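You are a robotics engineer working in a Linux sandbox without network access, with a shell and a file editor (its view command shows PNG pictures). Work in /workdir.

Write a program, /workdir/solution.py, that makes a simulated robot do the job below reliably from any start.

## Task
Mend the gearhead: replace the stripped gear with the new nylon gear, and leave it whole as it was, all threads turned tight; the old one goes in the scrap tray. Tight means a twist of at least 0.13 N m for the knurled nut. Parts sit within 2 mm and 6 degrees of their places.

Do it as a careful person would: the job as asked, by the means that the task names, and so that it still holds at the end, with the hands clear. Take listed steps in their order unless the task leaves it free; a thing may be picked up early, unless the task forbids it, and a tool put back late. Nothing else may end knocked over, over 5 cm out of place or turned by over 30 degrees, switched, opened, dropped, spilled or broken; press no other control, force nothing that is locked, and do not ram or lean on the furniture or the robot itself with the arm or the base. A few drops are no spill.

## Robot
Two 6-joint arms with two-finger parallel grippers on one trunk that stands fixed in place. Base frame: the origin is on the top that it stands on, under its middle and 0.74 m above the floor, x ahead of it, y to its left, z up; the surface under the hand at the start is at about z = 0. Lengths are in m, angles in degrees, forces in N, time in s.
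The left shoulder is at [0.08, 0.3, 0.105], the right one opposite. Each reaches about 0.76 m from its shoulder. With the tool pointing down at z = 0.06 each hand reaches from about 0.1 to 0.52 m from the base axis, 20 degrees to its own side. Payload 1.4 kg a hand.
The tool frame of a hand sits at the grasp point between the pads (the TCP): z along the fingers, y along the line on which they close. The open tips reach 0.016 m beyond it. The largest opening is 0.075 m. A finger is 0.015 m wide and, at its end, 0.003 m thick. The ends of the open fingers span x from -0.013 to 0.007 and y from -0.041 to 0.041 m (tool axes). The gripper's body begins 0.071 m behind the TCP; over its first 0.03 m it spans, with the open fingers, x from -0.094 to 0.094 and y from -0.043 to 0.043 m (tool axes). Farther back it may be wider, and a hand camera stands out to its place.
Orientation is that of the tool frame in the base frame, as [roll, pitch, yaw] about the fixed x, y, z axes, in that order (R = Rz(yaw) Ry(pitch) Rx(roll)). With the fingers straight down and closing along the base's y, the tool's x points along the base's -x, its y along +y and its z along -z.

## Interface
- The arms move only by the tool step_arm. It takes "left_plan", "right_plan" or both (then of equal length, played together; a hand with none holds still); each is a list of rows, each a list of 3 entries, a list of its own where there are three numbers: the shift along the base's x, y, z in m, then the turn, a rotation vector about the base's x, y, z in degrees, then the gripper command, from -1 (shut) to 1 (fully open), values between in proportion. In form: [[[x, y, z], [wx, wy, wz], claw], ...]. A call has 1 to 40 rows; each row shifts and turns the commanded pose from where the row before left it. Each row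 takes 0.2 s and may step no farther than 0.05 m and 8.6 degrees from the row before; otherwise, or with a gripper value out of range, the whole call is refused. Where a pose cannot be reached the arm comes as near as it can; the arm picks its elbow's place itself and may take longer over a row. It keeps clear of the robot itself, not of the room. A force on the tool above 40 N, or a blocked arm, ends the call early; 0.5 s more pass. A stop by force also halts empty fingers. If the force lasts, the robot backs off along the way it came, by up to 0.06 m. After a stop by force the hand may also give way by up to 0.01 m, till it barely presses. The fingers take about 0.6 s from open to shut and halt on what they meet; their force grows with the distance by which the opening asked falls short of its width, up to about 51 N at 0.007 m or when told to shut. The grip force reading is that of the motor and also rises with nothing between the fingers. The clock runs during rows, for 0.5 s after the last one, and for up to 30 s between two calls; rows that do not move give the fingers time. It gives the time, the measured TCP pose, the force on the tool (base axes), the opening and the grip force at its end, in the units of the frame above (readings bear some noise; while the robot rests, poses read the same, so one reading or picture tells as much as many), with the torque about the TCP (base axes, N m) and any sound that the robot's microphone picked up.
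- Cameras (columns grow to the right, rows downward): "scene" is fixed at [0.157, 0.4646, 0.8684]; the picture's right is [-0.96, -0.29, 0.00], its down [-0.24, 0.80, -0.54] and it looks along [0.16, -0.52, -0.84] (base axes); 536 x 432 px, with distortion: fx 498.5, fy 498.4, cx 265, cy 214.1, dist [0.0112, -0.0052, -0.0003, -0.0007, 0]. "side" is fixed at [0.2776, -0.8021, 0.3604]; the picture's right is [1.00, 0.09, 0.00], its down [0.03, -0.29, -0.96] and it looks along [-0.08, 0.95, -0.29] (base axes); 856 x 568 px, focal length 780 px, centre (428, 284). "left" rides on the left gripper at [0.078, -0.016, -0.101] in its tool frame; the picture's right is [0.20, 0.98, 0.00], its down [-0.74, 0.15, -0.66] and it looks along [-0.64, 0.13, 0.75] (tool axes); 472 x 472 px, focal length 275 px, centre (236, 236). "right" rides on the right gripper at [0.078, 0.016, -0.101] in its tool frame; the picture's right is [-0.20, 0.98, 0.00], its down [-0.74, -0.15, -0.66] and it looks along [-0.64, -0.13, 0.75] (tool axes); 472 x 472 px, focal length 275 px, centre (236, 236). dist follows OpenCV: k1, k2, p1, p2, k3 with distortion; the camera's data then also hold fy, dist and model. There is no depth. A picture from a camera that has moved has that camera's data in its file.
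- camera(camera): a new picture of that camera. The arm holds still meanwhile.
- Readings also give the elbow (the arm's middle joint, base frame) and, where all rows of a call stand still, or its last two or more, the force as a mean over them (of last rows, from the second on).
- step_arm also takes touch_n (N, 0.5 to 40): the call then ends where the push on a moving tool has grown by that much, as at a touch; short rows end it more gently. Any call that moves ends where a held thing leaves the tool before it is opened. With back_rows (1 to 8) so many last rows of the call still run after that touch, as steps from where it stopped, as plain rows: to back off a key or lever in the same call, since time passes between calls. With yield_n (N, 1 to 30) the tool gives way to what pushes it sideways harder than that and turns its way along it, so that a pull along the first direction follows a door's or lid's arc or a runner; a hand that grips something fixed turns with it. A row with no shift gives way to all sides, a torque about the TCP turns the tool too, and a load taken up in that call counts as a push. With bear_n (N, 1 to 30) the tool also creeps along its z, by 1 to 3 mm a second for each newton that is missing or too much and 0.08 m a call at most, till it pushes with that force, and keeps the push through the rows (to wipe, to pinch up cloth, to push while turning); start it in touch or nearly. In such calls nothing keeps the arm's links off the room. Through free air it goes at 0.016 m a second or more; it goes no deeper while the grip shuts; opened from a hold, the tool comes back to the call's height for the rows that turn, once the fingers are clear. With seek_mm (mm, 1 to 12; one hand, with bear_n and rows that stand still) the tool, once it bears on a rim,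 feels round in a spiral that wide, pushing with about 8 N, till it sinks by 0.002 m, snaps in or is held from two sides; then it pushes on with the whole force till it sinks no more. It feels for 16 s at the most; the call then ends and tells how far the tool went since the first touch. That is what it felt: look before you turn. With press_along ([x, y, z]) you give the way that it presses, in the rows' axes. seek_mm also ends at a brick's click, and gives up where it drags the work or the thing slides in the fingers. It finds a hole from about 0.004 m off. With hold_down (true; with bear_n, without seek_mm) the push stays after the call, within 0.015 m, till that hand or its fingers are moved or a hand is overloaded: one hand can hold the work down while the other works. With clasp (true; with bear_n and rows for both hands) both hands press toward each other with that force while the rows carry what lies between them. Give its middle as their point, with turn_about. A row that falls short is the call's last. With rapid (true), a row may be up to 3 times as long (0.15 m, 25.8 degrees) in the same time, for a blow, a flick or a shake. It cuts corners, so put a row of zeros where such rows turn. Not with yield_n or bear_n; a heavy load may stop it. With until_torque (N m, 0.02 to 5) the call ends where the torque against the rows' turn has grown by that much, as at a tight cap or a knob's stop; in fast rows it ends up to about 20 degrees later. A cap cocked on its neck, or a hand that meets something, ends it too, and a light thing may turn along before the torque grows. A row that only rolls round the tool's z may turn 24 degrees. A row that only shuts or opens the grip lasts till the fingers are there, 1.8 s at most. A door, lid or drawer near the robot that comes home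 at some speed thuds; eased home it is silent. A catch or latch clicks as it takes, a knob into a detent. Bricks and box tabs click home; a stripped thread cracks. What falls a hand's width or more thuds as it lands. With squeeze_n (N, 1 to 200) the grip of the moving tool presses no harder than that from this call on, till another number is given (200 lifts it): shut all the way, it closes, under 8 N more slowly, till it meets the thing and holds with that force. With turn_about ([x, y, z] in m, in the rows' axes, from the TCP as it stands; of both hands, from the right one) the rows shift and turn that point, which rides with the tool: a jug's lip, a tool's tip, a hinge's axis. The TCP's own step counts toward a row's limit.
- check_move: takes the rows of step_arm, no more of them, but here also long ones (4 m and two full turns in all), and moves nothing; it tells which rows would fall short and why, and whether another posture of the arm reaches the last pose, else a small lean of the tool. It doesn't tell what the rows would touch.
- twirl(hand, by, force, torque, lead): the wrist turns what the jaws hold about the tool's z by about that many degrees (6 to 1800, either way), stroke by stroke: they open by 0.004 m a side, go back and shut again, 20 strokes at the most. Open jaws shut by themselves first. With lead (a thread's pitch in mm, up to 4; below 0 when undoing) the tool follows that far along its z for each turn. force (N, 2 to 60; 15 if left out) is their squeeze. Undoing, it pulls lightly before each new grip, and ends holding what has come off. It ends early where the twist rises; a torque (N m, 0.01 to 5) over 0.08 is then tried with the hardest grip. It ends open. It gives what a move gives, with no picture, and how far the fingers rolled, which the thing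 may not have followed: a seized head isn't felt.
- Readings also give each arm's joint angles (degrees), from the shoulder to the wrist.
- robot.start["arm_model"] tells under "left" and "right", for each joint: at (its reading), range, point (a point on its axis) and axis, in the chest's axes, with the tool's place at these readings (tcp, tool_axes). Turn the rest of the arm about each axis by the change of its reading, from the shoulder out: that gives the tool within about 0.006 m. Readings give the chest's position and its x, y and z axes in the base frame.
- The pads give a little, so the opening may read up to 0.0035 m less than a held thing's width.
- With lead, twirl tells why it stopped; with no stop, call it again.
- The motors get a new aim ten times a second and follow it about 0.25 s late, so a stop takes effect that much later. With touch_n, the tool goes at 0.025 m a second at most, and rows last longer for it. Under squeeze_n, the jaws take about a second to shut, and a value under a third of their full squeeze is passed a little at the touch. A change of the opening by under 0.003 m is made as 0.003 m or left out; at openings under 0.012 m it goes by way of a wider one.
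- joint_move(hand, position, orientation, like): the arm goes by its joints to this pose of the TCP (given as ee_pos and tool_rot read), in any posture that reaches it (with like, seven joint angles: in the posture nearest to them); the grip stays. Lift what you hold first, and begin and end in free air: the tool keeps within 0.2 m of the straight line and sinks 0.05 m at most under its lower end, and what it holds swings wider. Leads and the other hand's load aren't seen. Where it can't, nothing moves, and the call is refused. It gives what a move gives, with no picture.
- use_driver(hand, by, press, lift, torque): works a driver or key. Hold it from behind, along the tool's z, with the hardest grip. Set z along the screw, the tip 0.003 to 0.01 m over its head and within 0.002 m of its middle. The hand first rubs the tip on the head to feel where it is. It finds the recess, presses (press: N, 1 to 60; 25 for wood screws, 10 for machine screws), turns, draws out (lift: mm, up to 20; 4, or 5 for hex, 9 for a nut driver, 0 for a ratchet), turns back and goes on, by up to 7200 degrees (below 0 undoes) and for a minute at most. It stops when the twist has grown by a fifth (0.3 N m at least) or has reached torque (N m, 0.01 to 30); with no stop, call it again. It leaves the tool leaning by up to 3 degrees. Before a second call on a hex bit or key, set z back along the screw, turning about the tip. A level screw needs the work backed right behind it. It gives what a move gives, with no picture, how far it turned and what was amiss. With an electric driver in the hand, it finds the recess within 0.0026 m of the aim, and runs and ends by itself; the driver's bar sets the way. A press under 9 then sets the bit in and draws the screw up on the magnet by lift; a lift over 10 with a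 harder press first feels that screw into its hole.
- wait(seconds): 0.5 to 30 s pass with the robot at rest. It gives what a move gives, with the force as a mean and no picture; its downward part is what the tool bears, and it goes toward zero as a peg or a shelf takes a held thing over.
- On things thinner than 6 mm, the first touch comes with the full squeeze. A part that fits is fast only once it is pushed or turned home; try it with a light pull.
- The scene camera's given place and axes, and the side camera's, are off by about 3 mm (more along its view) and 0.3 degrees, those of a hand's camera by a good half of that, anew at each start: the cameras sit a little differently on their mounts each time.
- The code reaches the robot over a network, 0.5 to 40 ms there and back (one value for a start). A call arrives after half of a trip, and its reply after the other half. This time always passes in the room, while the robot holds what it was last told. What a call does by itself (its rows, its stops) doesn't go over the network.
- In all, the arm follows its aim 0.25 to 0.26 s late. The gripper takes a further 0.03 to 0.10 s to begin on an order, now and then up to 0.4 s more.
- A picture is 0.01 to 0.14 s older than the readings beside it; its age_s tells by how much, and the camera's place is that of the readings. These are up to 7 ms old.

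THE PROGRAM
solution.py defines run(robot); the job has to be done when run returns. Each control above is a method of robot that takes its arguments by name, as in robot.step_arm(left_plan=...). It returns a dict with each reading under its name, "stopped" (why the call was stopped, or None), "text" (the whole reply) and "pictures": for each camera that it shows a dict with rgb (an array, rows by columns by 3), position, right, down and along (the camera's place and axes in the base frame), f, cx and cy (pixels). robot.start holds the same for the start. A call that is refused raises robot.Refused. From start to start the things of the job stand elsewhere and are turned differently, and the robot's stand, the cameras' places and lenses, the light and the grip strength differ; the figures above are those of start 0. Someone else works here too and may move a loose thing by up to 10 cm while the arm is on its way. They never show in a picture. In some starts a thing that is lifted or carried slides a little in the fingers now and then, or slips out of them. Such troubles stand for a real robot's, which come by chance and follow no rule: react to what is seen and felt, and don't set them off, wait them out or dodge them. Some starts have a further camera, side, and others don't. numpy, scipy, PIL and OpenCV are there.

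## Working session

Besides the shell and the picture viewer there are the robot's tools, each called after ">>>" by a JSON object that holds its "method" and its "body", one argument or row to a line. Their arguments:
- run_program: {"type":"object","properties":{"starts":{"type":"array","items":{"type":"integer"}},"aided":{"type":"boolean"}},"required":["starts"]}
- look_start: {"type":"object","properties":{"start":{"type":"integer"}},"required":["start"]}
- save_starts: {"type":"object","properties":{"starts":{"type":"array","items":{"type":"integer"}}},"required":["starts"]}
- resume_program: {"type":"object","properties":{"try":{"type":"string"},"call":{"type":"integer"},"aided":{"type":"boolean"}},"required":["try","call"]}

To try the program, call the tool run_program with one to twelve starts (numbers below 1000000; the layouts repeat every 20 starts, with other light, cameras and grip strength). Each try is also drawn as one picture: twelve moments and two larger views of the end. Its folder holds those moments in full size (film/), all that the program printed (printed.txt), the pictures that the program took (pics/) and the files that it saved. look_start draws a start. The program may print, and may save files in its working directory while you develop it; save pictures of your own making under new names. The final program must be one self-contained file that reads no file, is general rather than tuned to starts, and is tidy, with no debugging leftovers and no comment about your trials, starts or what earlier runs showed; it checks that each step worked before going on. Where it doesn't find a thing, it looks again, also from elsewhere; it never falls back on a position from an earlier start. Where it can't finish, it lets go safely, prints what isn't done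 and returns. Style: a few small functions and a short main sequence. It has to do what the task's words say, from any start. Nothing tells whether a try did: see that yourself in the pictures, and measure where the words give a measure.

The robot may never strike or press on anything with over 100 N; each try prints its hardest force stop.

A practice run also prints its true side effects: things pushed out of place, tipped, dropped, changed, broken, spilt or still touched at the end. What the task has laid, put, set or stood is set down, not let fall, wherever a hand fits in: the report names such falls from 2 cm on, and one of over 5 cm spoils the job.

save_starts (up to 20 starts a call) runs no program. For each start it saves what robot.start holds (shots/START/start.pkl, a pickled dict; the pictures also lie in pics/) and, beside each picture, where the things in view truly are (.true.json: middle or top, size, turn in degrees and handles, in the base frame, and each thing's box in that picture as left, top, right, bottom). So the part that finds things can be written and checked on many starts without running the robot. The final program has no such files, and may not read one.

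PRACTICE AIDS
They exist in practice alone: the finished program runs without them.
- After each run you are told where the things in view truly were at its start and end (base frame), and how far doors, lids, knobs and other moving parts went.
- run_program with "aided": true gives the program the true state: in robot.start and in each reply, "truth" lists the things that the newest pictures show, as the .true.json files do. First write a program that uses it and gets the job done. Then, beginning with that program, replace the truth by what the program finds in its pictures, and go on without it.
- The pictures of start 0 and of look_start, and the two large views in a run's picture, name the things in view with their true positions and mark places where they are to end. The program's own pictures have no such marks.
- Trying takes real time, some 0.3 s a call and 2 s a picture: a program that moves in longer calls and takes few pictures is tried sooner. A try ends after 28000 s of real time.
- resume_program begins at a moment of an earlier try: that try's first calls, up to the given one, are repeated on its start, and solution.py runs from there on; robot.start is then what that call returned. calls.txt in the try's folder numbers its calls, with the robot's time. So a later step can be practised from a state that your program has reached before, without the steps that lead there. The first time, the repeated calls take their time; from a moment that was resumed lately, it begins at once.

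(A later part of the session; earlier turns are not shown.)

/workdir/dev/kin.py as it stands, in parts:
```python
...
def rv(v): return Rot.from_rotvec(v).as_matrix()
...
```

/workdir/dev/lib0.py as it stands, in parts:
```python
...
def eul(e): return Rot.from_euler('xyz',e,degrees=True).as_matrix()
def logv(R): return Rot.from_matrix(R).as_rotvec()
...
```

```bash
cd /workdir; cut -c1-190 runs/003_start7/printed.txt | head -42; cd runs/003_start7; ls pics; python3 -c "
import cv2,numpy as np,glob
fs=sorted(glob.glob('pics/0[1-9]*_right.png'))
ims=[cv2.imread(f) for f in fs][:12]
cv2.imwrite('/workdir/pics/m.png',np.vstack([np.hstack(ims[i:i+4]) for i in (0,4,8)]))
"
```

```text
go t=1.6 rt=4.0 p=[ 301.2 -301.5  130.8] err=[ 1.2 -1.5  0.8] rot=[ 0.2  0.7 -0.1] q=[-0.4  3.4 99.8 77.4 89.9 -0.3] F=[2.5, 1.2, 1.1] M=[0.0, 0.0, -0.03] o=0.0751 gf=0.1 None []
still t=2.9 rt=3.0 p=[ 301.5 -301.5  130.6] err=[ 1.5 -1.5  0.6] rot=[ 0.1  0.6 -0.1] q=[-0.4  3.5 99.8 77.3 89.9 -0.2] F=[1.2, 0.3, 0.4] M=[-0.02, 0.02, 0.0] o=0.0751 gf=0.0 None []
ax01 t=3.6 rt=2.0 p=[ 301.6 -301.   130.4] err=[ 0.6 -1.   0.4] rot=[ 0.1  0.6 -0.1] q=[-0.3  3.5 99.9 77.3 89.9 -0.2] F=[0.8, 0.1, -0.2] M=[0.02, -0.01, 0.02] o=0.0751 gf=0.1 None []
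ax01 t=4.3 rt=2.0 p=[ 302.3 -301.   130.4] err=[ 0.3 -1.   0.4] rot=[ 0.1  0.5 -0. ] q=[-0.3  3.5 99.9 77.1 89.9 -0.2] F=[-0.3, -0.2, 0.2] M=[0.03, 0.03, 0.0] o=0.0751 gf=0.0 None []
ax01 t=5.1 rt=1.4 p=[ 302.3 -300.9  130.4] err=[-0.7 -0.9  0.4] rot=[ 0.1  0.5 -0. ] q=[-0.2  3.5 99.9 77.1 89.9 -0.2] F=[0.0, 0.7, 0.2] M=[0.01, 0.01, 0.02] o=0.0751 gf=0.1 None []
ax01 t=5.8 rt=3.1 p=[ 302.3 -300.2  130.3] err=[-1.7 -0.2  0.3] rot=[0.1 0.4 0.1] q=[-0.1  3.4 99.9 77.1 89.9 -0.2] F=[3.0, 0.0, 0.0] M=[0.02, 0.03, 0.03] o=0.0751 gf=0.1 None []
ax01 t=6.5 rt=2.3 p=[ 303.7 -301.   129.8] err=[-1.3 -1.  -0.2] rot=[ 0.1  0.2 -0. ] q=[-0.2  3.5 99.9 76.8 89.9 -0.2] F=[0.0, 0.9, -0.3] M=[-0.01, 0.03, -0.03] o=0.0751 gf=0.0 None []
ax01 t=7.2 rt=1.7 p=[ 303.5 -300.2  129.9] err=[-2.5 -0.2 -0.1] rot=[0.1 0.4 0.1] q=[-0.1  3.6 99.9 76.9 89.9 -0.2] F=[-0.5, 0.6, -0.7] M=[0.0, 0.0, 0.03] o=0.0751 gf=0.0 None []
ax0-1 t=7.9 rt=1.8 p=[ 303.5 -300.5  130.1] err=[-1.5 -0.5  0.1] rot=[ 0.1  0.3 -0. ] q=[-0.2  3.6 99.8 76.9 89.9 -0.2] F=[0.9, 0.0, 0.4] M=[-0.01, -0.02, 0.01] o=0.0751 gf=0.0 None []
ax0-1 t=8.7 rt=1.8 p=[ 303.5 -300.3  130.2] err=[-0.5 -0.3  0.2] rot=[ 0.1  0.3 -0. ] q=[-0.1  3.6 99.8 76.9 89.9 -0.2] F=[-0.1, -0.6, 0.9] M=[-0.03, 0.0, 0.02] o=0.0751 gf=0.2 None []
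ax0-1 t=9.4 rt=2.2 p=[ 302.4 -300.7  128.7] err=[-0.6 -0.7 -1.3] rot=[ 0.1  0.6 -0.1] q=[ -0.2   3.6 100.2  76.8  89.9  -0.1] F=[0.4, 0.8, -0.6] M=[0.08, -0.05, 0.02] o=0.0751 gf=0.2 None []
ax0-1 t=10.1 rt=1.7 p=[ 302.  -299.8  129. ] err=[ 0.   0.2 -1. ] rot=[ 0.1  0.4 -0. ] q=[  0.    3.4 100.3  76.8  89.9  -0.1] F=[2.2, -0.7, 0.8] M=[-0.02, 0.01, 0.0] o=0.0751 gf=0.1 None []
ax0-1 t=10.8 rt=2.5 p=[ 300.9 -300.3  128.9] err=[-0.1 -0.3 -1.1] rot=[ 0.1  0.4 -0. ] q=[ -0.1   3.2 100.5  76.8  89.9  -0.1] F=[0.8, 0.3, 0.1] M=[-0.01, 0.01, -0.02] o=0.0751 gf=0.1 None [
ax0-1 t=11.5 rt=2.3 p=[ 300.8 -299.6  129.6] err=[ 0.8  0.4 -0.4] rot=[ 0.1  0.3 -0. ] q=[  0.    3.  100.5  76.8  89.9   0. ] F=[0.9, 0.4, 0.4] M=[-0.02, 0.02, 0.0] o=0.0751 gf=0.0 None []
ax11 t=12.2 rt=2.1 p=[ 299.5 -298.8  128.6] err=[-0.5  0.2 -1.4] rot=[ 0.1  0.5 -0. ] q=[  0.2   3.  100.8  76.8  89.9   0.2] F=[-0.4, 1.0, -0.1] M=[0.0, -0.02, 0.0] o=0.0751 gf=0.1 None []
ax11 t=13.0 rt=1.4 p=[ 299.7 -297.9  128.9] err=[-0.3  0.1 -1.1] rot=[ 0.1  0.5 -0. ] q=[  0.4   2.9 100.8  76.8  89.9   0.4] F=[1.1, -0.3, 0.3] M=[0.0, 0.02, 0.02] o=0.0751 gf=0.0 None []
ax11 t=13.7 rt=2.0 p=[ 299.5 -296.9  128.9] err=[-0.5  0.1 -1.1] rot=[0.1 0.5 0.1] q=[  0.6   2.9 100.8  76.8  89.9   0.5] F=[0.2, -0.2, -0.2] M=[0.02, 0.03, 0.01] o=0.0751 gf=0.1 None []
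ax11 t=14.4 rt=2.2 p=[ 299.5 -296.9  128.9] err=[-0.5 -0.9 -1.1] rot=[0.1 0.5 0.1] q=[  0.6   2.9 100.8  76.8  89.9   0.5] F=[0.3, -0.1, -0.6] M=[0.02, 0.02, 0.01] o=0.0751 gf=0.2 None []
ax11 t=15.1 rt=2.3 p=[ 299.4 -295.6  128.9] err=[-0.6 -0.6 -1.1] rot=[0.1 0.5 0.1] q=[  0.8   2.9 100.8  76.8  89.9   0.8] F=[0.4, -0.2, 0.0] M=[-0.01, -0.01, 0.04] o=0.0751 gf=0.1 None []
ax11 t=15.8 rt=3.5 p=[ 299.1 -294.4  128.9] err=[-0.9 -0.4 -1.1] rot=[ 0.1  0.6 -0. ] q=[  1.1   2.9 100.8  76.9  89.9   1.1] F=[-1.2, -0.6, -1.5] M=[0.02, 0.01, 0.07] o=0.0751 gf=0.0 None [
ax1-1 t=16.6 rt=2.1 p=[ 299.5 -294.7  128.9] err=[-0.5  0.3 -1.1] rot=[ 0.1  0.4 -0. ] q=[  1.    2.9 100.8  76.8  89.9   1. ] F=[1.1, -0.1, -0.1] M=[0.01, 0.04, 0.0] o=0.0751 gf=0.0 None []
ax1-1 t=17.3 rt=1.7 p=[ 299.5 -295.3  129. ] err=[-0.5  0.7 -1. ] rot=[ 0.1  0.5 -0.1] q=[  0.9   2.9 100.8  76.8  89.9   1. ] F=[-0.4, 0.9, -0.1] M=[0.03, -0.05, 0.03] o=0.0751 gf=0.0 None 
ax1-1 t=18.0 rt=1.4 p=[ 299.7 -295.8  129.4] err=[-0.3  1.2 -0.6] rot=[ 0.1  0.4 -0.1] q=[  0.8   2.9 100.8  76.8  89.9   0.9] F=[0.2, 0.1, -0.6] M=[0.02, 0.0, -0.02] o=0.0751 gf=0.1 None []
ax1-1 t=18.7 rt=1.8 p=[ 300.  -296.8  129.2] err=[ 0.   1.2 -0.8] rot=[ 0.1  0.4 -0.1] q=[  0.5   2.9 100.8  76.7  89.9   0.7] F=[0.1, 1.1, -0.9] M=[0.02, 0.06, -0.03] o=0.0751 gf=0.1 None [
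ax1-1 t=19.5 rt=1.9 p=[ 299.7 -298.   129.2] err=[-0.3  1.  -0.8] rot=[ 0.1  0.4 -0.2] q=[  0.4   2.9 100.8  76.8  89.9   0.5] F=[-0.4, 0.3, -0.9] M=[0.01, -0.01, -0.03] o=0.0751 gf=0.1 None
ax1-1 t=20.2 rt=2.4 p=[ 299.8 -298.2  129.2] err=[-0.2  1.8 -0.8] rot=[ 0.1  0.4 -0.1] q=[  0.3   2.9 100.7  76.8  89.9   0.4] F=[0.3, 0.6, -0.8] M=[0.03, 0.02, -0.03] o=0.0751 gf=0.1 None [
ax21 t=20.9 rt=3.1 p=[ 300.2 -298.4  130.1] err=[ 0.2  1.6 -0.9] rot=[ 0.1  0.3 -0.1] q=[  0.3   2.9 100.5  76.9  89.9   0.4] F=[-0.4, -0.2, -0.6] M=[0.01, -0.03, -0.06] o=0.0751 gf=0.0 None
ax21 t=21.6 rt=1.6 p=[ 300.8 -298.5  131.5] err=[ 0.8  1.5 -0.5] rot=[ 0.1  0.1 -0. ] q=[  0.3   2.9 100.2  77.1  89.9   0.3] F=[-0.8, -0.3, -1.2] M=[0.0, -0.06, 0.01] o=0.0751 gf=0.0 None [
ax21 t=22.3 rt=1.6 p=[ 301.3 -298.9  131.4] err=[ 1.3  1.1 -1.6] rot=[ 0.1 -0.  -0.1] q=[  0.1   2.9 100.2  76.9  89.9   0.3] F=[-0.8, 0.0, -1.0] M=[0.03, -0.05, 0.01] o=0.0751 gf=0.0 None [
ax21 t=23.1 rt=2.1 p=[ 300.3 -297.9  132.1] err=[ 0.3  2.1 -1.9] rot=[0.1 0.3 0.1] q=[  0.4   2.8 100.2  77.2  89.9   0.3] F=[-0.5, -0.5, -1.6] M=[0.04, -0.05, 0.07] o=0.0751 gf=0.1 None []
ax21 t=23.8 rt=2.1 p=[ 300.6 -299.1  133.6] err=[ 0.6  0.9 -1.4] rot=[ 0.1  0.2 -0.1] q=[ 0.1  2.9 99.8 77.6 89.9  0.2] F=[0.6, 0.1, -0.3] M=[0.02, -0.01, -0.05] o=0.0751 gf=0.1 None []
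ax21 t=24.5 rt=1.6 p=[ 300.8 -298.9  133.5] err=[ 0.8  1.1 -2.5] rot=[ 0.1  0.2 -0.1] q=[ 0.1  2.9 99.8 77.5 89.9  0.2] F=[-0.1, 0.8, -0.2] M=[0.0, -0.04, -0.05] o=0.0751 gf=0.1 None []
ax2-1 t=25.2 rt=1.9 p=[ 301.  -298.9  133.4] err=[ 1.   1.1 -1.6] rot=[ 0.1  0.1 -0.1] q=[ 0.1  2.9 99.8 77.5 89.9  0.2] F=[0.4, 0.2, 0.2] M=[0.03, -0.02, 0.0] o=0.0751 gf=0.0 None []
ax2-1 t=25.9 rt=2.9 p=[ 301.  -298.9  133.5] err=[ 1.   1.1 -0.5] rot=[ 0.1  0.1 -0.1] q=[ 0.1  2.9 99.8 77.5 89.9  0.2] F=[0.6, -0.6, -0.5] M=[0.04, -0.01, 0.0] o=0.0751 gf=0.0 None []
ax2-1 t=26.6 rt=1.8 p=[ 301.1 -298.9  133.4] err=[1.1 1.1 0.4] rot=[ 0.1  0.1 -0.1] q=[ 0.1  2.9 99.8 77.4 89.9  0.2] F=[0.6, 0.6, 0.7] M=[0.01, -0.04, -0.04] o=0.0751 gf=0.1 None []
ax2-1 t=27.4 rt=2.3 p=[ 300.5 -299.   132.6] err=[0.5 1.  0.6] rot=[ 0.1  0.2 -0.1] q=[  0.1   2.9 100.   77.4  89.9   0.2] F=[0.0, -0.4, -0.3] M=[0.04, 0.01, 0.03] o=0.0751 gf=0.0 None []
ax2-1 t=28.1 rt=1.6 p=[ 300.4 -299.3  132. ] err=[0.4 0.7 1. ] rot=[ 0.1  0.3 -0.1] q=[  0.1   2.9 100.1  77.3  89.9   0.1] F=[0.4, -0.2, 0.3] M=[0.01, -0.02, -0.03] o=0.0751 gf=0.1 None []
ax2-1 t=28.8 rt=1.9 p=[ 299.9 -299.4  130.5] err=[-0.1  0.6  0.5] rot=[ 0.1  0.3 -0.1] q=[  0.    2.8 100.5  77.   89.9   0.1] F=[1.9, 0.4, 0.6] M=[0.02, 0.03, -0.03] o=0.0751 gf=0.0 None []
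go t=30.5 rt=5.3 p=[ 297.3 -169.5  131.1] err=[-2.7  0.5  1.1] rot=[ 0.44 -0.05 -0.2 ] q=[27.4  9.  93.5 77.3 89.7  7.6] F=[-2.3, -1.9, -2.0] M=[0.0, -0.09, 0.0] o=0.0751 gf=0.1 None []
go t=31.7 rt=3.2 p=[298.6 -98.1 132. ] err=[-1.4  1.9  2. ] rot=[ 0.37 -0.25  0.  ] q=[39.  18.2 81.8 79.6 89.9  9. ] F=[-2.7, -3.2, -2.1] M=[-0.03, -0.06, 0.03] o=0.0751 gf=0.0 None []
go t=33.2 rt=4.1 p=[319.7 -79.6 131.2] err=[-0.3  0.4  1.2] rot=[ 0.1 -0.1  0.3] q=[36.  23.2 75.1 81.6 90.  35.7] F=[-0.9, -1.5, -0.4] M=[0.03, -0.04, 0.03] o=0.0751 gf=0.1 None []
go t=34.1 rt=2.7 p=[318.2 -79.3  99.1] err=[-1.8  0.7 -0.9] rot=[-0.2  0.3  0.2] q=[36.2 23.1 82.6 74.6 89.9 36. ] F=[1.5, 1.0, 0.4] M=[-0.04, 0.05, 0.03] o=0.0751 gf=0.0 None []
000_left.json
000_left.png
000_right.json
000_right.png
000_scene.json
000_scene.png
000_side.json
000_side.png
046_right.json
046_right.png
048_right.json
048_right.png
050_right.json
050_right.png
052_right.json
052_right.png
055_right.json
055_right.png
057_right.json
057_right.png
059_right.json
059_right.png
061_right.json
061_right.png
064_right.json
064_right.png
066_right.json
066_right.png
068_right.json
068_right.png
071_right.json
071_right.png
073_right.json
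073_right.png
074_side.json
074_side.png
```

View /workdir/pics/m.png

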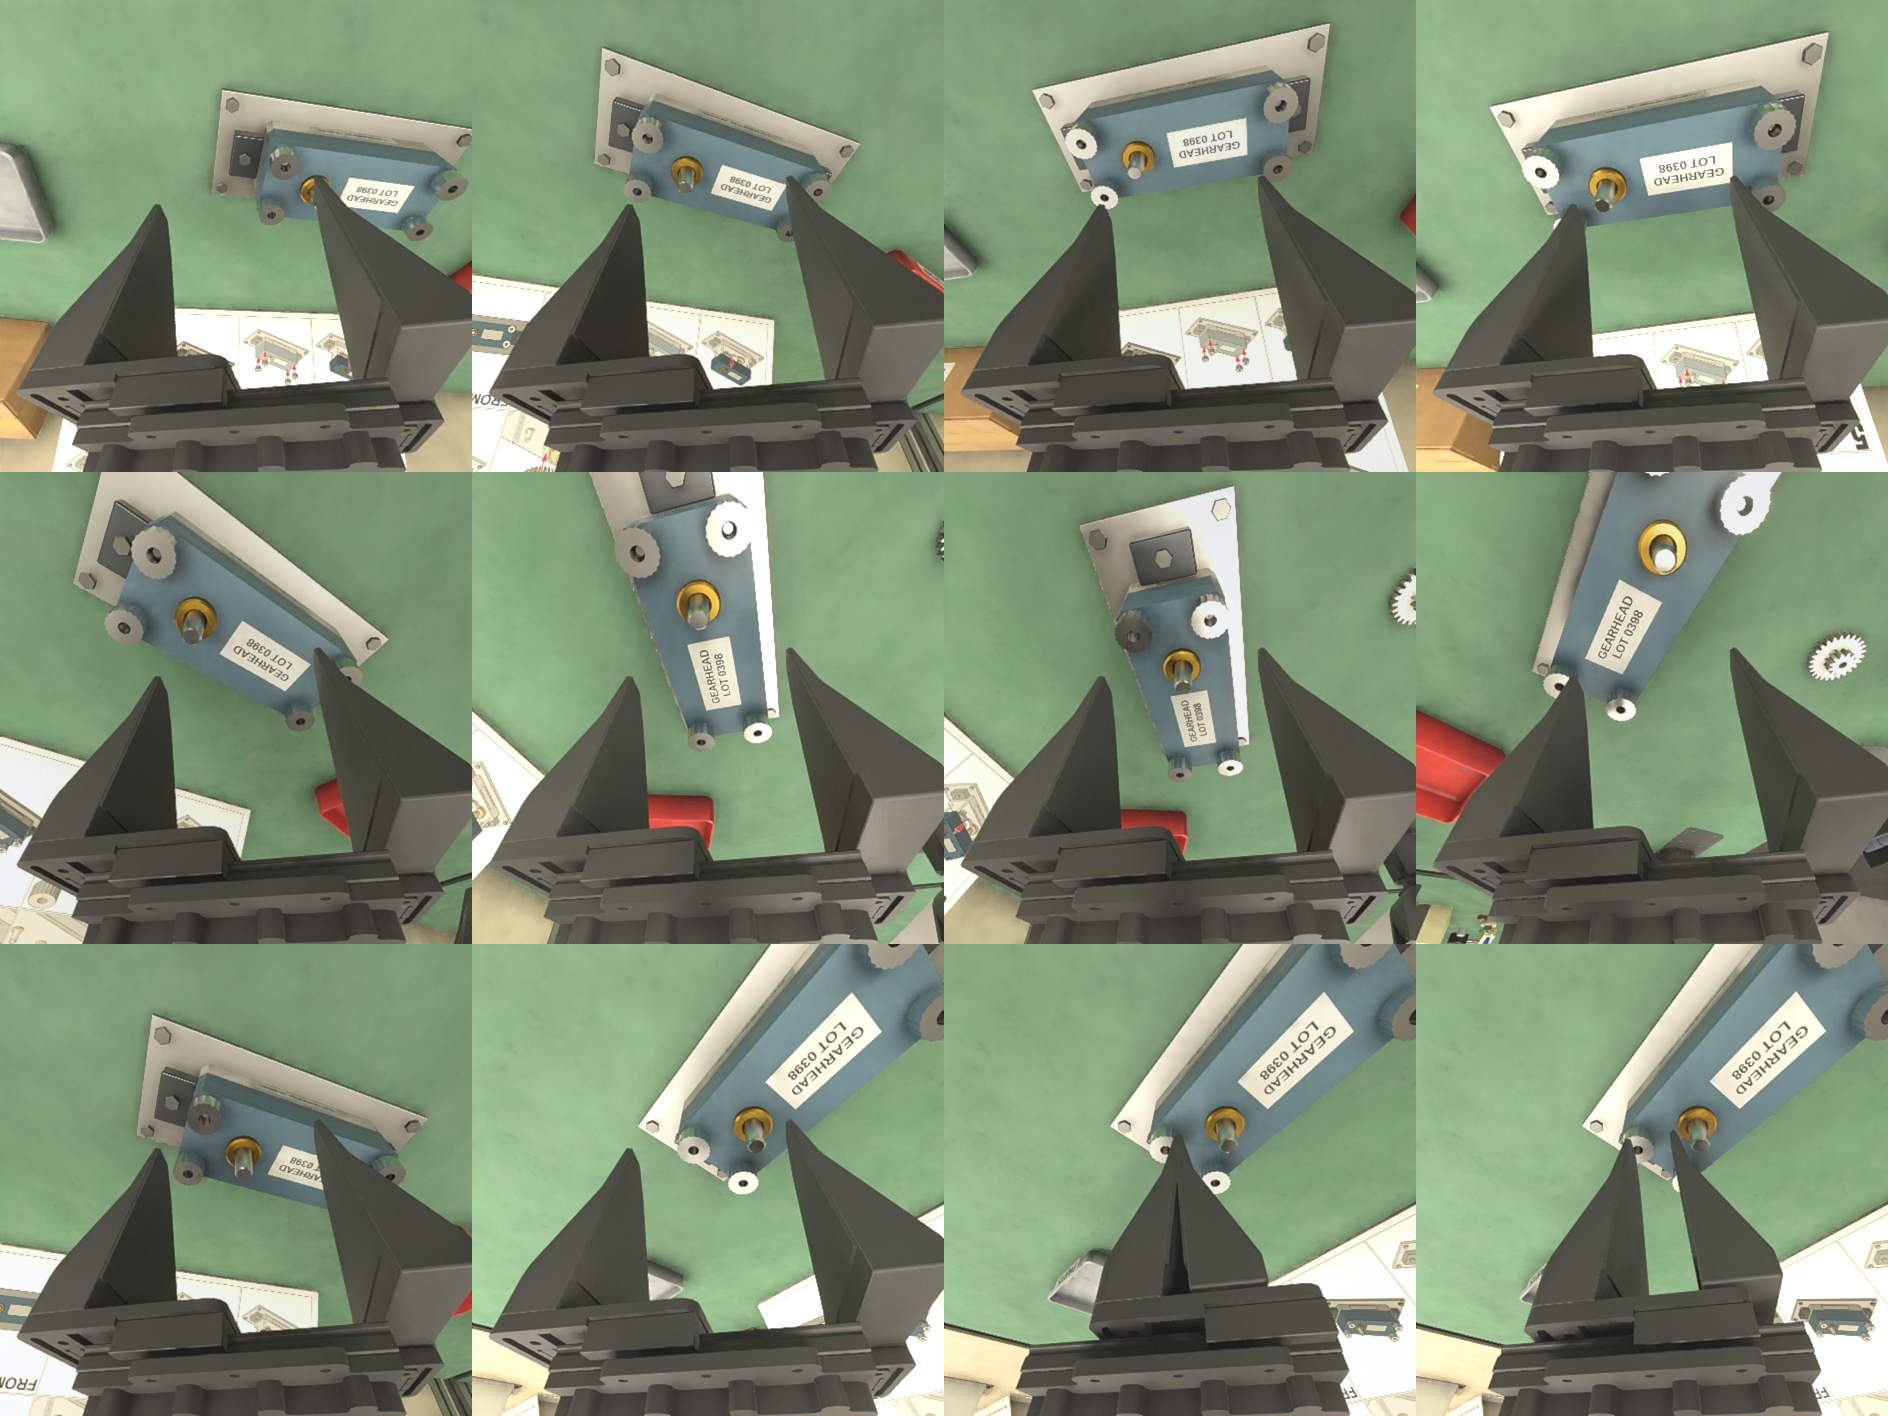

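```bash
cd /workdir; cat > dev/zoom.py <<'E'
import sys,cv2,numpy as np
# zoom.py out scale file:x0,y0,x1,y1 ...
out=sys.argv[1]; k=float(sys.argv[2]); ims=[]
for a in sys.argv[3:]:
    f,_,b=a.partition(':'); im=cv2.imread(f)
    x0,y0,x1,y1=map(int,b.split(',')) if b else (0,0,im.shape[1],im.shape[0])
    z=cv2.resize(im[y0:y1,x0:x1],None,fx=k,fy=k,interpolation=cv2.INTER_CUBIC)
    for x in range(-(-x0//20)*20,x1,20):
        X=int((x-x0+.5)*k); cv2.line(z,(X,0),(X,8),(0,0,255)); cv2.putText(z,str(x),(X-10,20),0,.35,(0,0,255))
    for y in range(-(-y0//20)*20,y1,20):
        Y=int((y-y0+.5)*k); cv2.line(z,(0,Y),(8,Y),(0,0,255)); cv2.putText(z,str(y),(10,Y+4),0,.35,(0,0,255))
    ims.append(z)
rows=[];cur=[];w=0
for z in ims:
    if cur and w+z.shape[1]>1900: rows.append(cur);cur=[];w=0
    cur.append(z);w+=z.shape[1]
rows.append(cur)
def cat(r):
    h=max(z.shape[0] for z in r); return np.hstack([np.pad(z,((0,h-z.shape[0]),(0,0),(0,0))) for z in r])
rows=[cat(r) for r in rows]; w=max(r.shape[1] for r in rows)
cv2.imwrite(out,np.vstack([np.pad(r,((0,0),(0,w-r.shape[1]),(0,0))) for r in rows]))
E
P=runs/003_start7/pics; python3 dev/zoom.py pics/z.png 5 $P/050_right.png:80,10,400,220 $P/059_right.png:120,0,340,150; python3 dev/zoom.py pics/z2.png 6 shots/0/pics/000_side.png:430,325,610,530  shots/2/pics/000_side.png:400,290,540,500; ls runs/003_start7
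```

```text
calls.txt
film
film.png
pics
printed.txt
snap001.pkl
snap002.pkl
snap003.pkl
snap004.pkl
snap005.pkl
snap006.pkl
snap007.pkl
snap008.pkl
snap009.pkl
snap010.pkl
snap011.pkl
snap012.pkl
snap013.pkl
snap014.pkl
solution.py
```

View /workdir/pics/z.png

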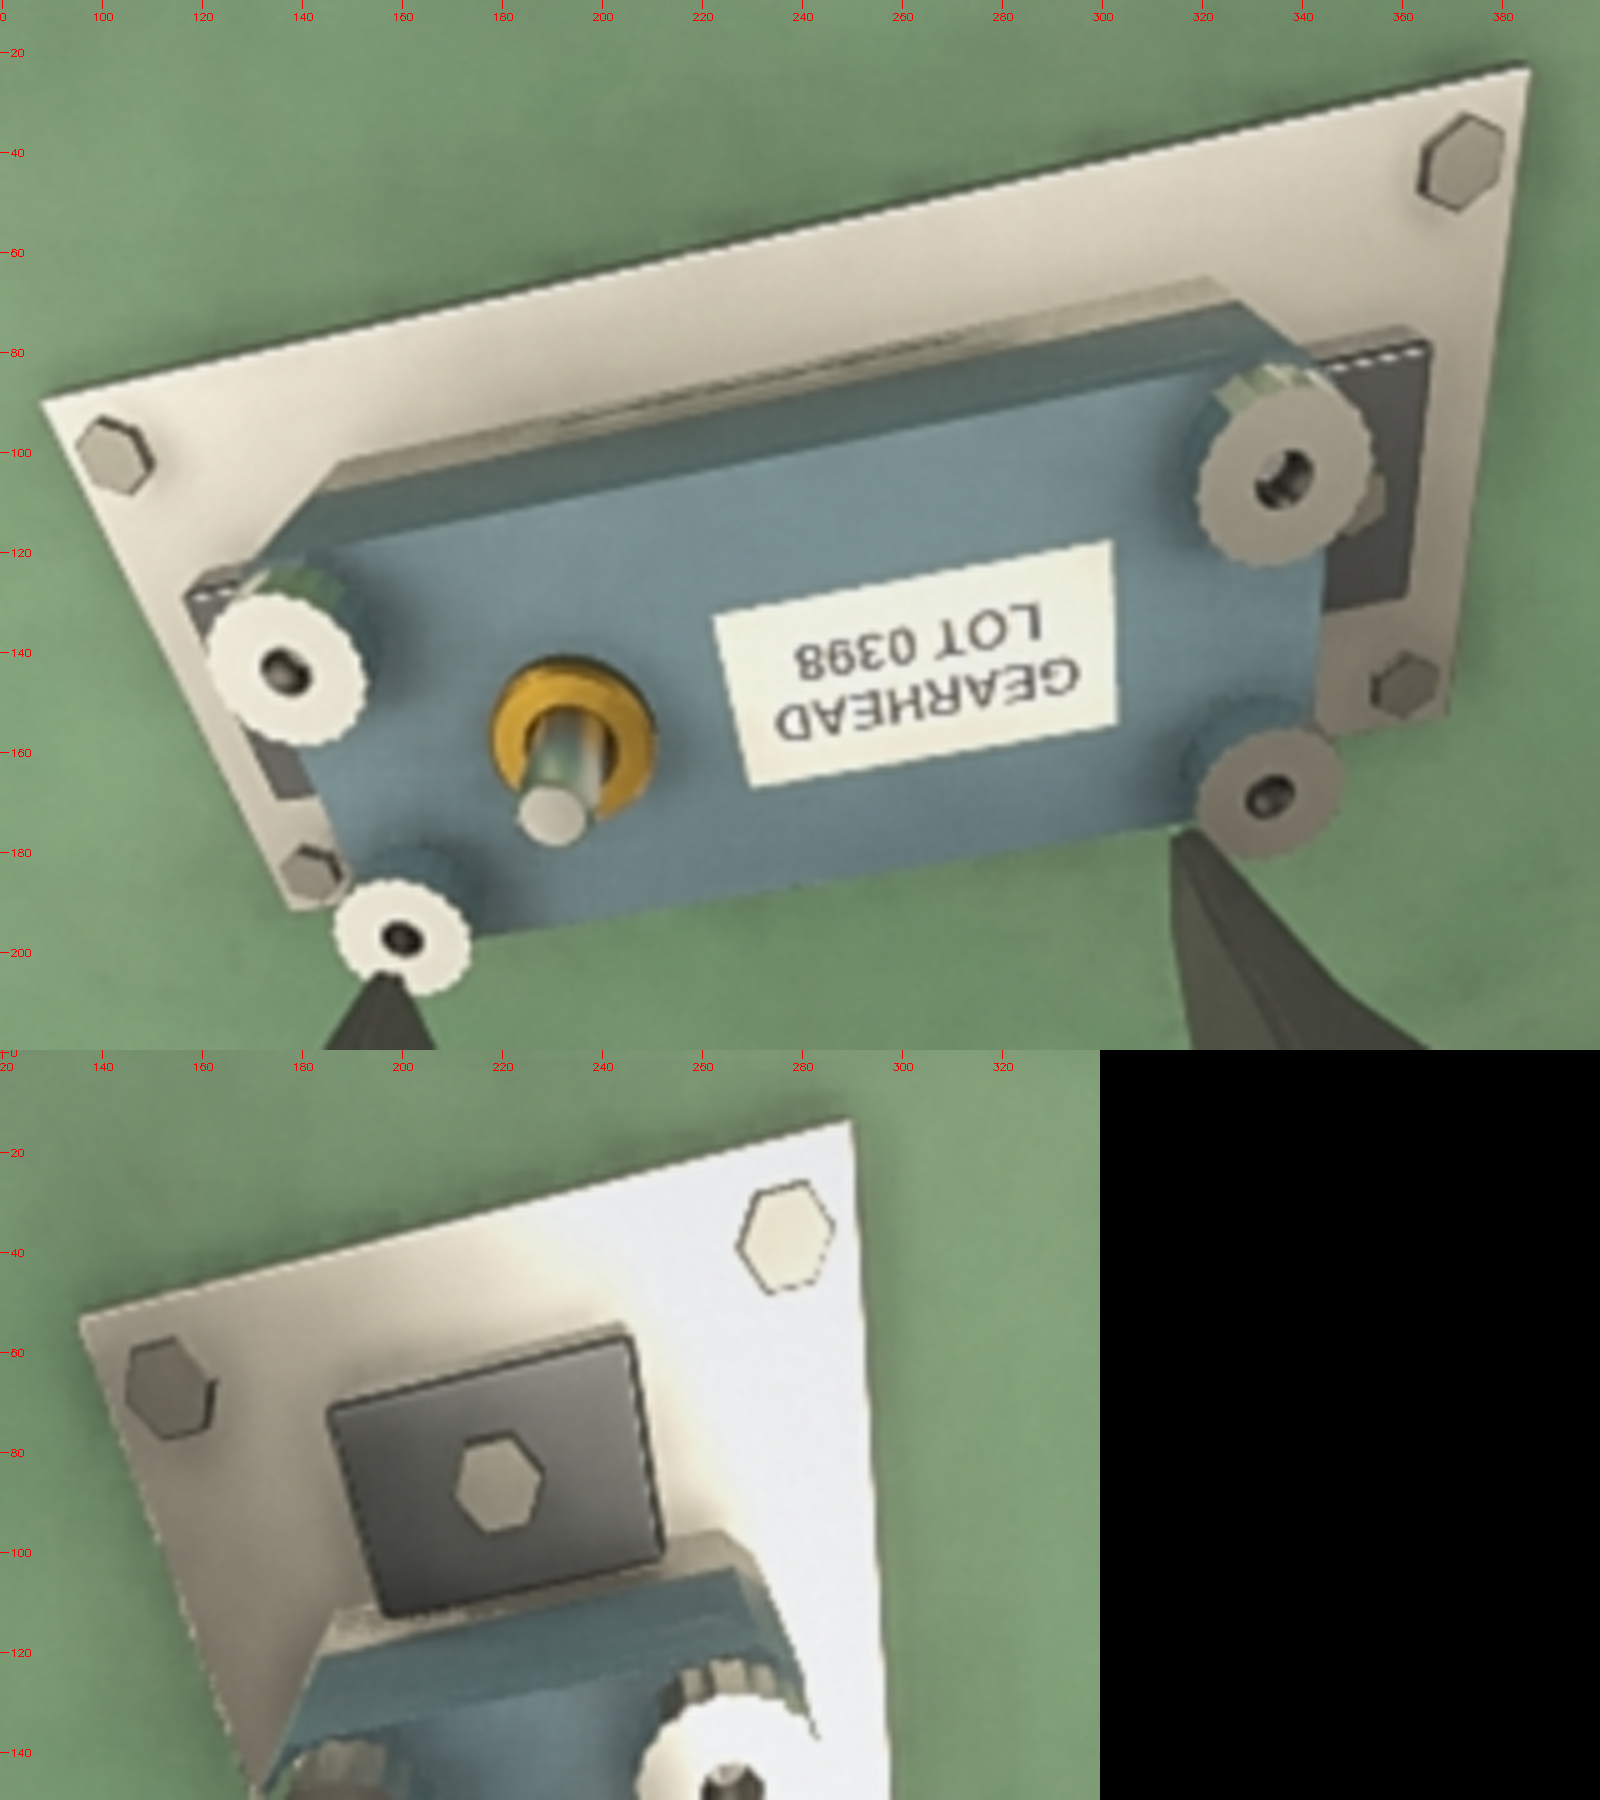

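View /workdir/pics/z2.png

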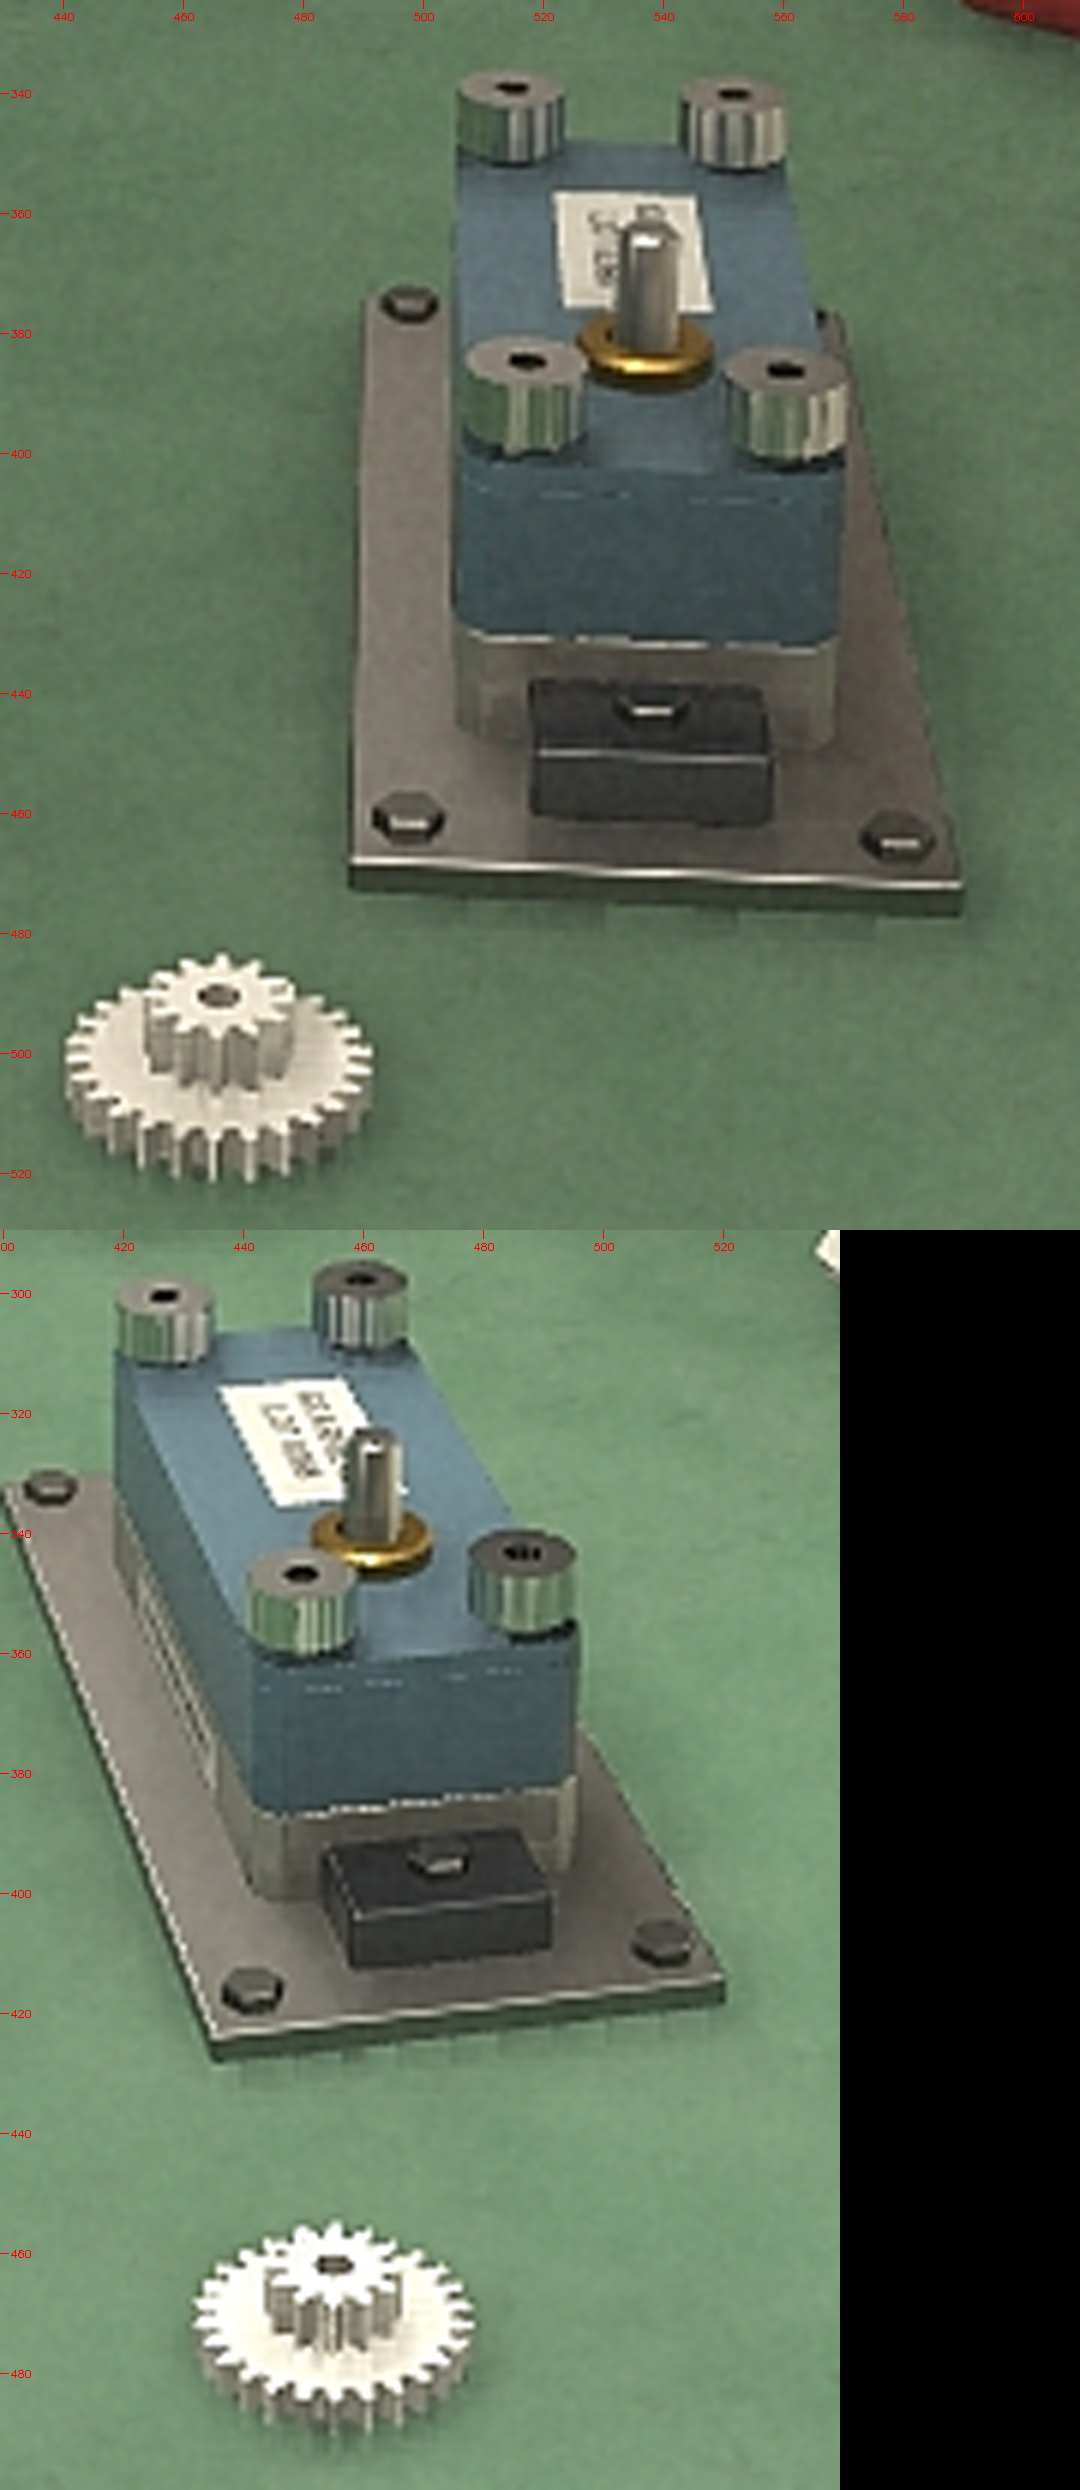

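```bash
cd /workdir/dev; cat > t1.py <<'E'
from lib0 import *
for s in range(20):
    d=pickle.load(open(f'../shots/{s}/start.pkl','rb'))
    out=[]
    for h in ('left','right'):
        p=d['pictures'][h]; R=eul(d[h+'_tool_rot'])
        out+= [R.T@(p['position']-d[h+'_ee_pos'])*1000, R.T@p['along'], p['f'],p['rgb'].shape[0],p.get('dist')]
    print(s,*out, d['pictures']['side']['f'], d['pictures']['side'].get('dist'))
import cv2
sn=pickle.load(open('../runs/003_start7/snap003.pkl','rb')); p=sn['pic']
px=lambda *a: np.array(a,float).reshape(-1,2)/5+[80,10]
K=np.array([[p['f'],0,236],[0,p['f'],236],[0,0,1]])
obj=np.array([[-.0195,-.059,.066],[-.0195,.059,.066],[.0195,-.059,.066],[.0195,.059,.066],[0,-.03,.077]])
im=px(286,671,1284,479,402,938,1270,796,552,815)
ok,r,t=cv2.solvePnP(obj,im,K,None,flags=cv2.SOLVEPNP_SQPNP); r,t=cv2.solvePnPRefineLM(obj,im,K,None,r,t)
R=rv(r.ravel()); c=-R.T@t.ravel(); print(c+[.32,-.08,0],p['position'],np.degrees(logv(R.T@np.array([p['right'],p['down'],p['along']]))))
print(cv2.projectPoints(obj,r,t,K,None)[0].reshape(-1,2)-im)
def bp(uv,z):
    d=np.c_[(uv-236)/p['f'],np.ones(len(uv))]@R
    return (c+d*((z-c[2])/d[:,2])[:,None])*1000
print(bp(px(42,402,1530,70,290,910,1448,715),.005))
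print(bp(px(714,616,1111,541,1117,722,752,787),.054))
print(bp(px(115,456,1462,162,312,875,1404,686),.009))
print(bp(px(800,886,1325,590,310,780,800,447),.054))
print(bp(px(1430,345,1408,596,185,597,280,798),.018))
E
python3 t1.py
```

```text
0 [  77.474   -16.3949 -100.5468] [-0.642   0.1334  0.7551] 275.3 472 None [  77.5866   16.5785 -100.5985] [-0.6422 -0.1342  0.7547] 275.3 472 None 780.3 None
1 [  77.7785  -15.8    -100.2172] [-0.6439  0.1339  0.7534] 275.3 472 None [  77.4595   15.5201 -100.3228] [-0.6435 -0.132   0.754 ] 275.3 472 None 684.8 None
2 [  77.1881  -16.0012 -100.3907] [-0.6434  0.1343  0.7536] 275.3 472 None [  77.9738   15.7888 -100.5972] [-0.6442 -0.1322  0.7534] 275.3 472 None 780.3 None
3 [  78.0363  -16.4913 -100.2352] [-0.6429  0.1316  0.7546] 275.3 472 None [  76.8792   16.4346 -100.1969] [-0.6428 -0.1344  0.7541] 275.3 472 None 780.3 None
4 [ 77.5784 -15.8237 -99.9858] [-0.6426  0.1332  0.7545] 275.3 472 None [ 77.8625  15.8191 -99.8889] [-0.642  -0.1322  0.7553] 275.3 472 None 780.3 None
5 [  77.372   -16.3945 -100.4487] [-0.6411  0.1332  0.7558] 275.3 472 None [  78.0781   16.463  -100.2466] [-0.6419 -0.1347  0.7548] 275.3 472 None 780.3 None
6 [  77.7992  -15.801  -100.3529] [-0.6428  0.1346  0.7542] 275.3 472 None [  77.8299   15.8996 -100.1574] [-0.6427 -0.1337  0.7543] 275.3 472 None 780.3 None
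7 [ 77.9959 -16.2966 -99.7188] [-0.6438  0.1349  0.7533] 275.3 472 None [ 77.3418  16.5971 -99.7962] [-0.6429 -0.1336  0.7542] 275.3 472 None 725.1 None
8 [  77.7561  -16.3959 -100.2336] [-0.6432  0.1336  0.7539] 275.3 472 None [  77.5425   16.565  -100.1284] [-0.643  -0.1334  0.7542] 275.3 472 None 732.0 None
9 [  77.9319  -15.9002 -100.2468] [-0.642   0.1336  0.7549] 275.3 472 None [  77.5328   15.7004 -100.2671] [-0.6418 -0.1336  0.7552] 275.3 472 None 761.8 None
10 [  77.6928  -16.379  -100.653 ] [-0.6414  0.1342  0.7555] 275.3 472 None [  77.6954   16.326  -100.425 ] [-0.6422 -0.1328  0.755 ] 275.3 472 None 772.5 None
11 [  77.7097  -15.9007 -100.3162] [-0.6426  0.1325  0.7546] 275.3 472 None [  77.621    16.2687 -100.1537] [-0.6433 -0.133   0.754 ] 275.3 472 None 763.0 None
12 [ 77.9661 -15.9192 -99.985 ] [-0.643   0.1331  0.7543] 275.3 472 None [  77.255    16.0255 -100.3296] [-0.642  -0.1342  0.7548] 275.3 472 None 780.3 None
13 [  77.3818  -15.6239 -100.0165] [-0.6424  0.1319  0.7549] 275.3 472 None [ 78.1158  15.7029 -99.7562] [-0.6418 -0.1343  0.7549] 275.3 472 None 780.3 None
14 [  77.6097  -16.1007 -100.3162] [-0.6435  0.1334  0.7538] 275.3 472 None [  78.2326   16.2248 -100.3832] [-0.6423 -0.1328  0.7548] 275.3 472 None 780.3 None
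15 [  77.3599  -15.7989 -100.0573] [-0.6434  0.1311  0.7542] 275.3 472 None [  78.2047   16.024  -100.0415] [-0.6436 -0.134   0.7536] 275.3 472 None 780.3 None
16 [  78.0384  -16.3245 -100.1362] [-0.6432  0.1322  0.7542] 275.3 472 None [  76.9922   16.296  -100.1184] [-0.6439 -0.1343  0.7533] 275.3 472 None 780.3 None
17 [  77.8784  -15.7251 -100.2432] [-0.643   0.1335  0.7541] 275.3 472 None [  77.4537   15.5941 -100.0961] [-0.6433 -0.1329  0.754 ] 275.3 472 None 780.3 None
18 [  77.7038  -15.9024 -100.5544] [-0.6414  0.1338  0.7554] 275.3 472 None [  77.829    15.8242 -100.258 ] [-0.6428 -0.1314  0.7546] 275.3 472 None 780.3 None
19 [  77.1366  -15.7987 -100.0298] [-0.6433  0.1335  0.7538] 275.3 472 None [ 78.1442  15.6977 -99.8815] [-0.6432 -0.1325  0.7542] 275.3 472 None 778.8 None
[ 0.2468 -0.0676  0.2294] [ 0.2423 -0.0637  0.2313] [-0.1403  0.7434  0.7756]
[[ 0.1319 -0.239 ]
 [ 0.0484 -0.0468]
 [ 0.0197  0.0855]
 [-0.0945 -0.0586]
 [-0.1135  0.2717]]
[[ -44.176  -104.4857    5.    ]
 [ -44.4028  105.1817    5.    ]
 [  44.2152 -104.1866    5.    ]
 [  44.3294  105.6168    5.    ]]
[[-12.1362  -7.9471  54.    ]
 [-12.1335  41.8967  54.    ]
 [ 11.5693  41.9519  54.    ]
 [ 11.8345  -7.8555  54.    ]]
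[[-36.0158 -95.5598   9.    ]
 [-36.5095  96.3073   9.    ]
 [ 35.9361 -95.1409   9.    ]
 [ 35.7004  96.2084   9.    ]]
[[ 28.421   -4.0764  54.    ]
 [ -1.2095  68.0785  54.    ]
 [ -0.3783 -67.4957  54.    ]
 [-29.6439   6.2706  54.    ]]
[[-17.5462  91.2879  18.    ]
 [ 16.7922  91.9189  18.    ]
 [-17.2087 -90.4808  18.    ]
 [ 16.7019 -90.1446  18.    ]]
```

```bash
cd /workdir; python3 dev/zoom.py pics/z.png 6 $(for s in 0 1 2 3 4 5 6 7 8 9 10 11; do echo shots/$s/pics/000_right.png:140,190,180,230 shots/$s/pics/000_right.png:300,165,336,205; done) ; python3 -c "
import cv2,numpy as np
ims=[cv2.imread(f'shots/{s}/pics/000_right.png') for s in range(12)]
cv2.imwrite('/workdir/pics/m.png',np.vstack([np.hstack(ims[i:i+4]) for i in (0,4,8)]))
"
```

```text
(no output)
```

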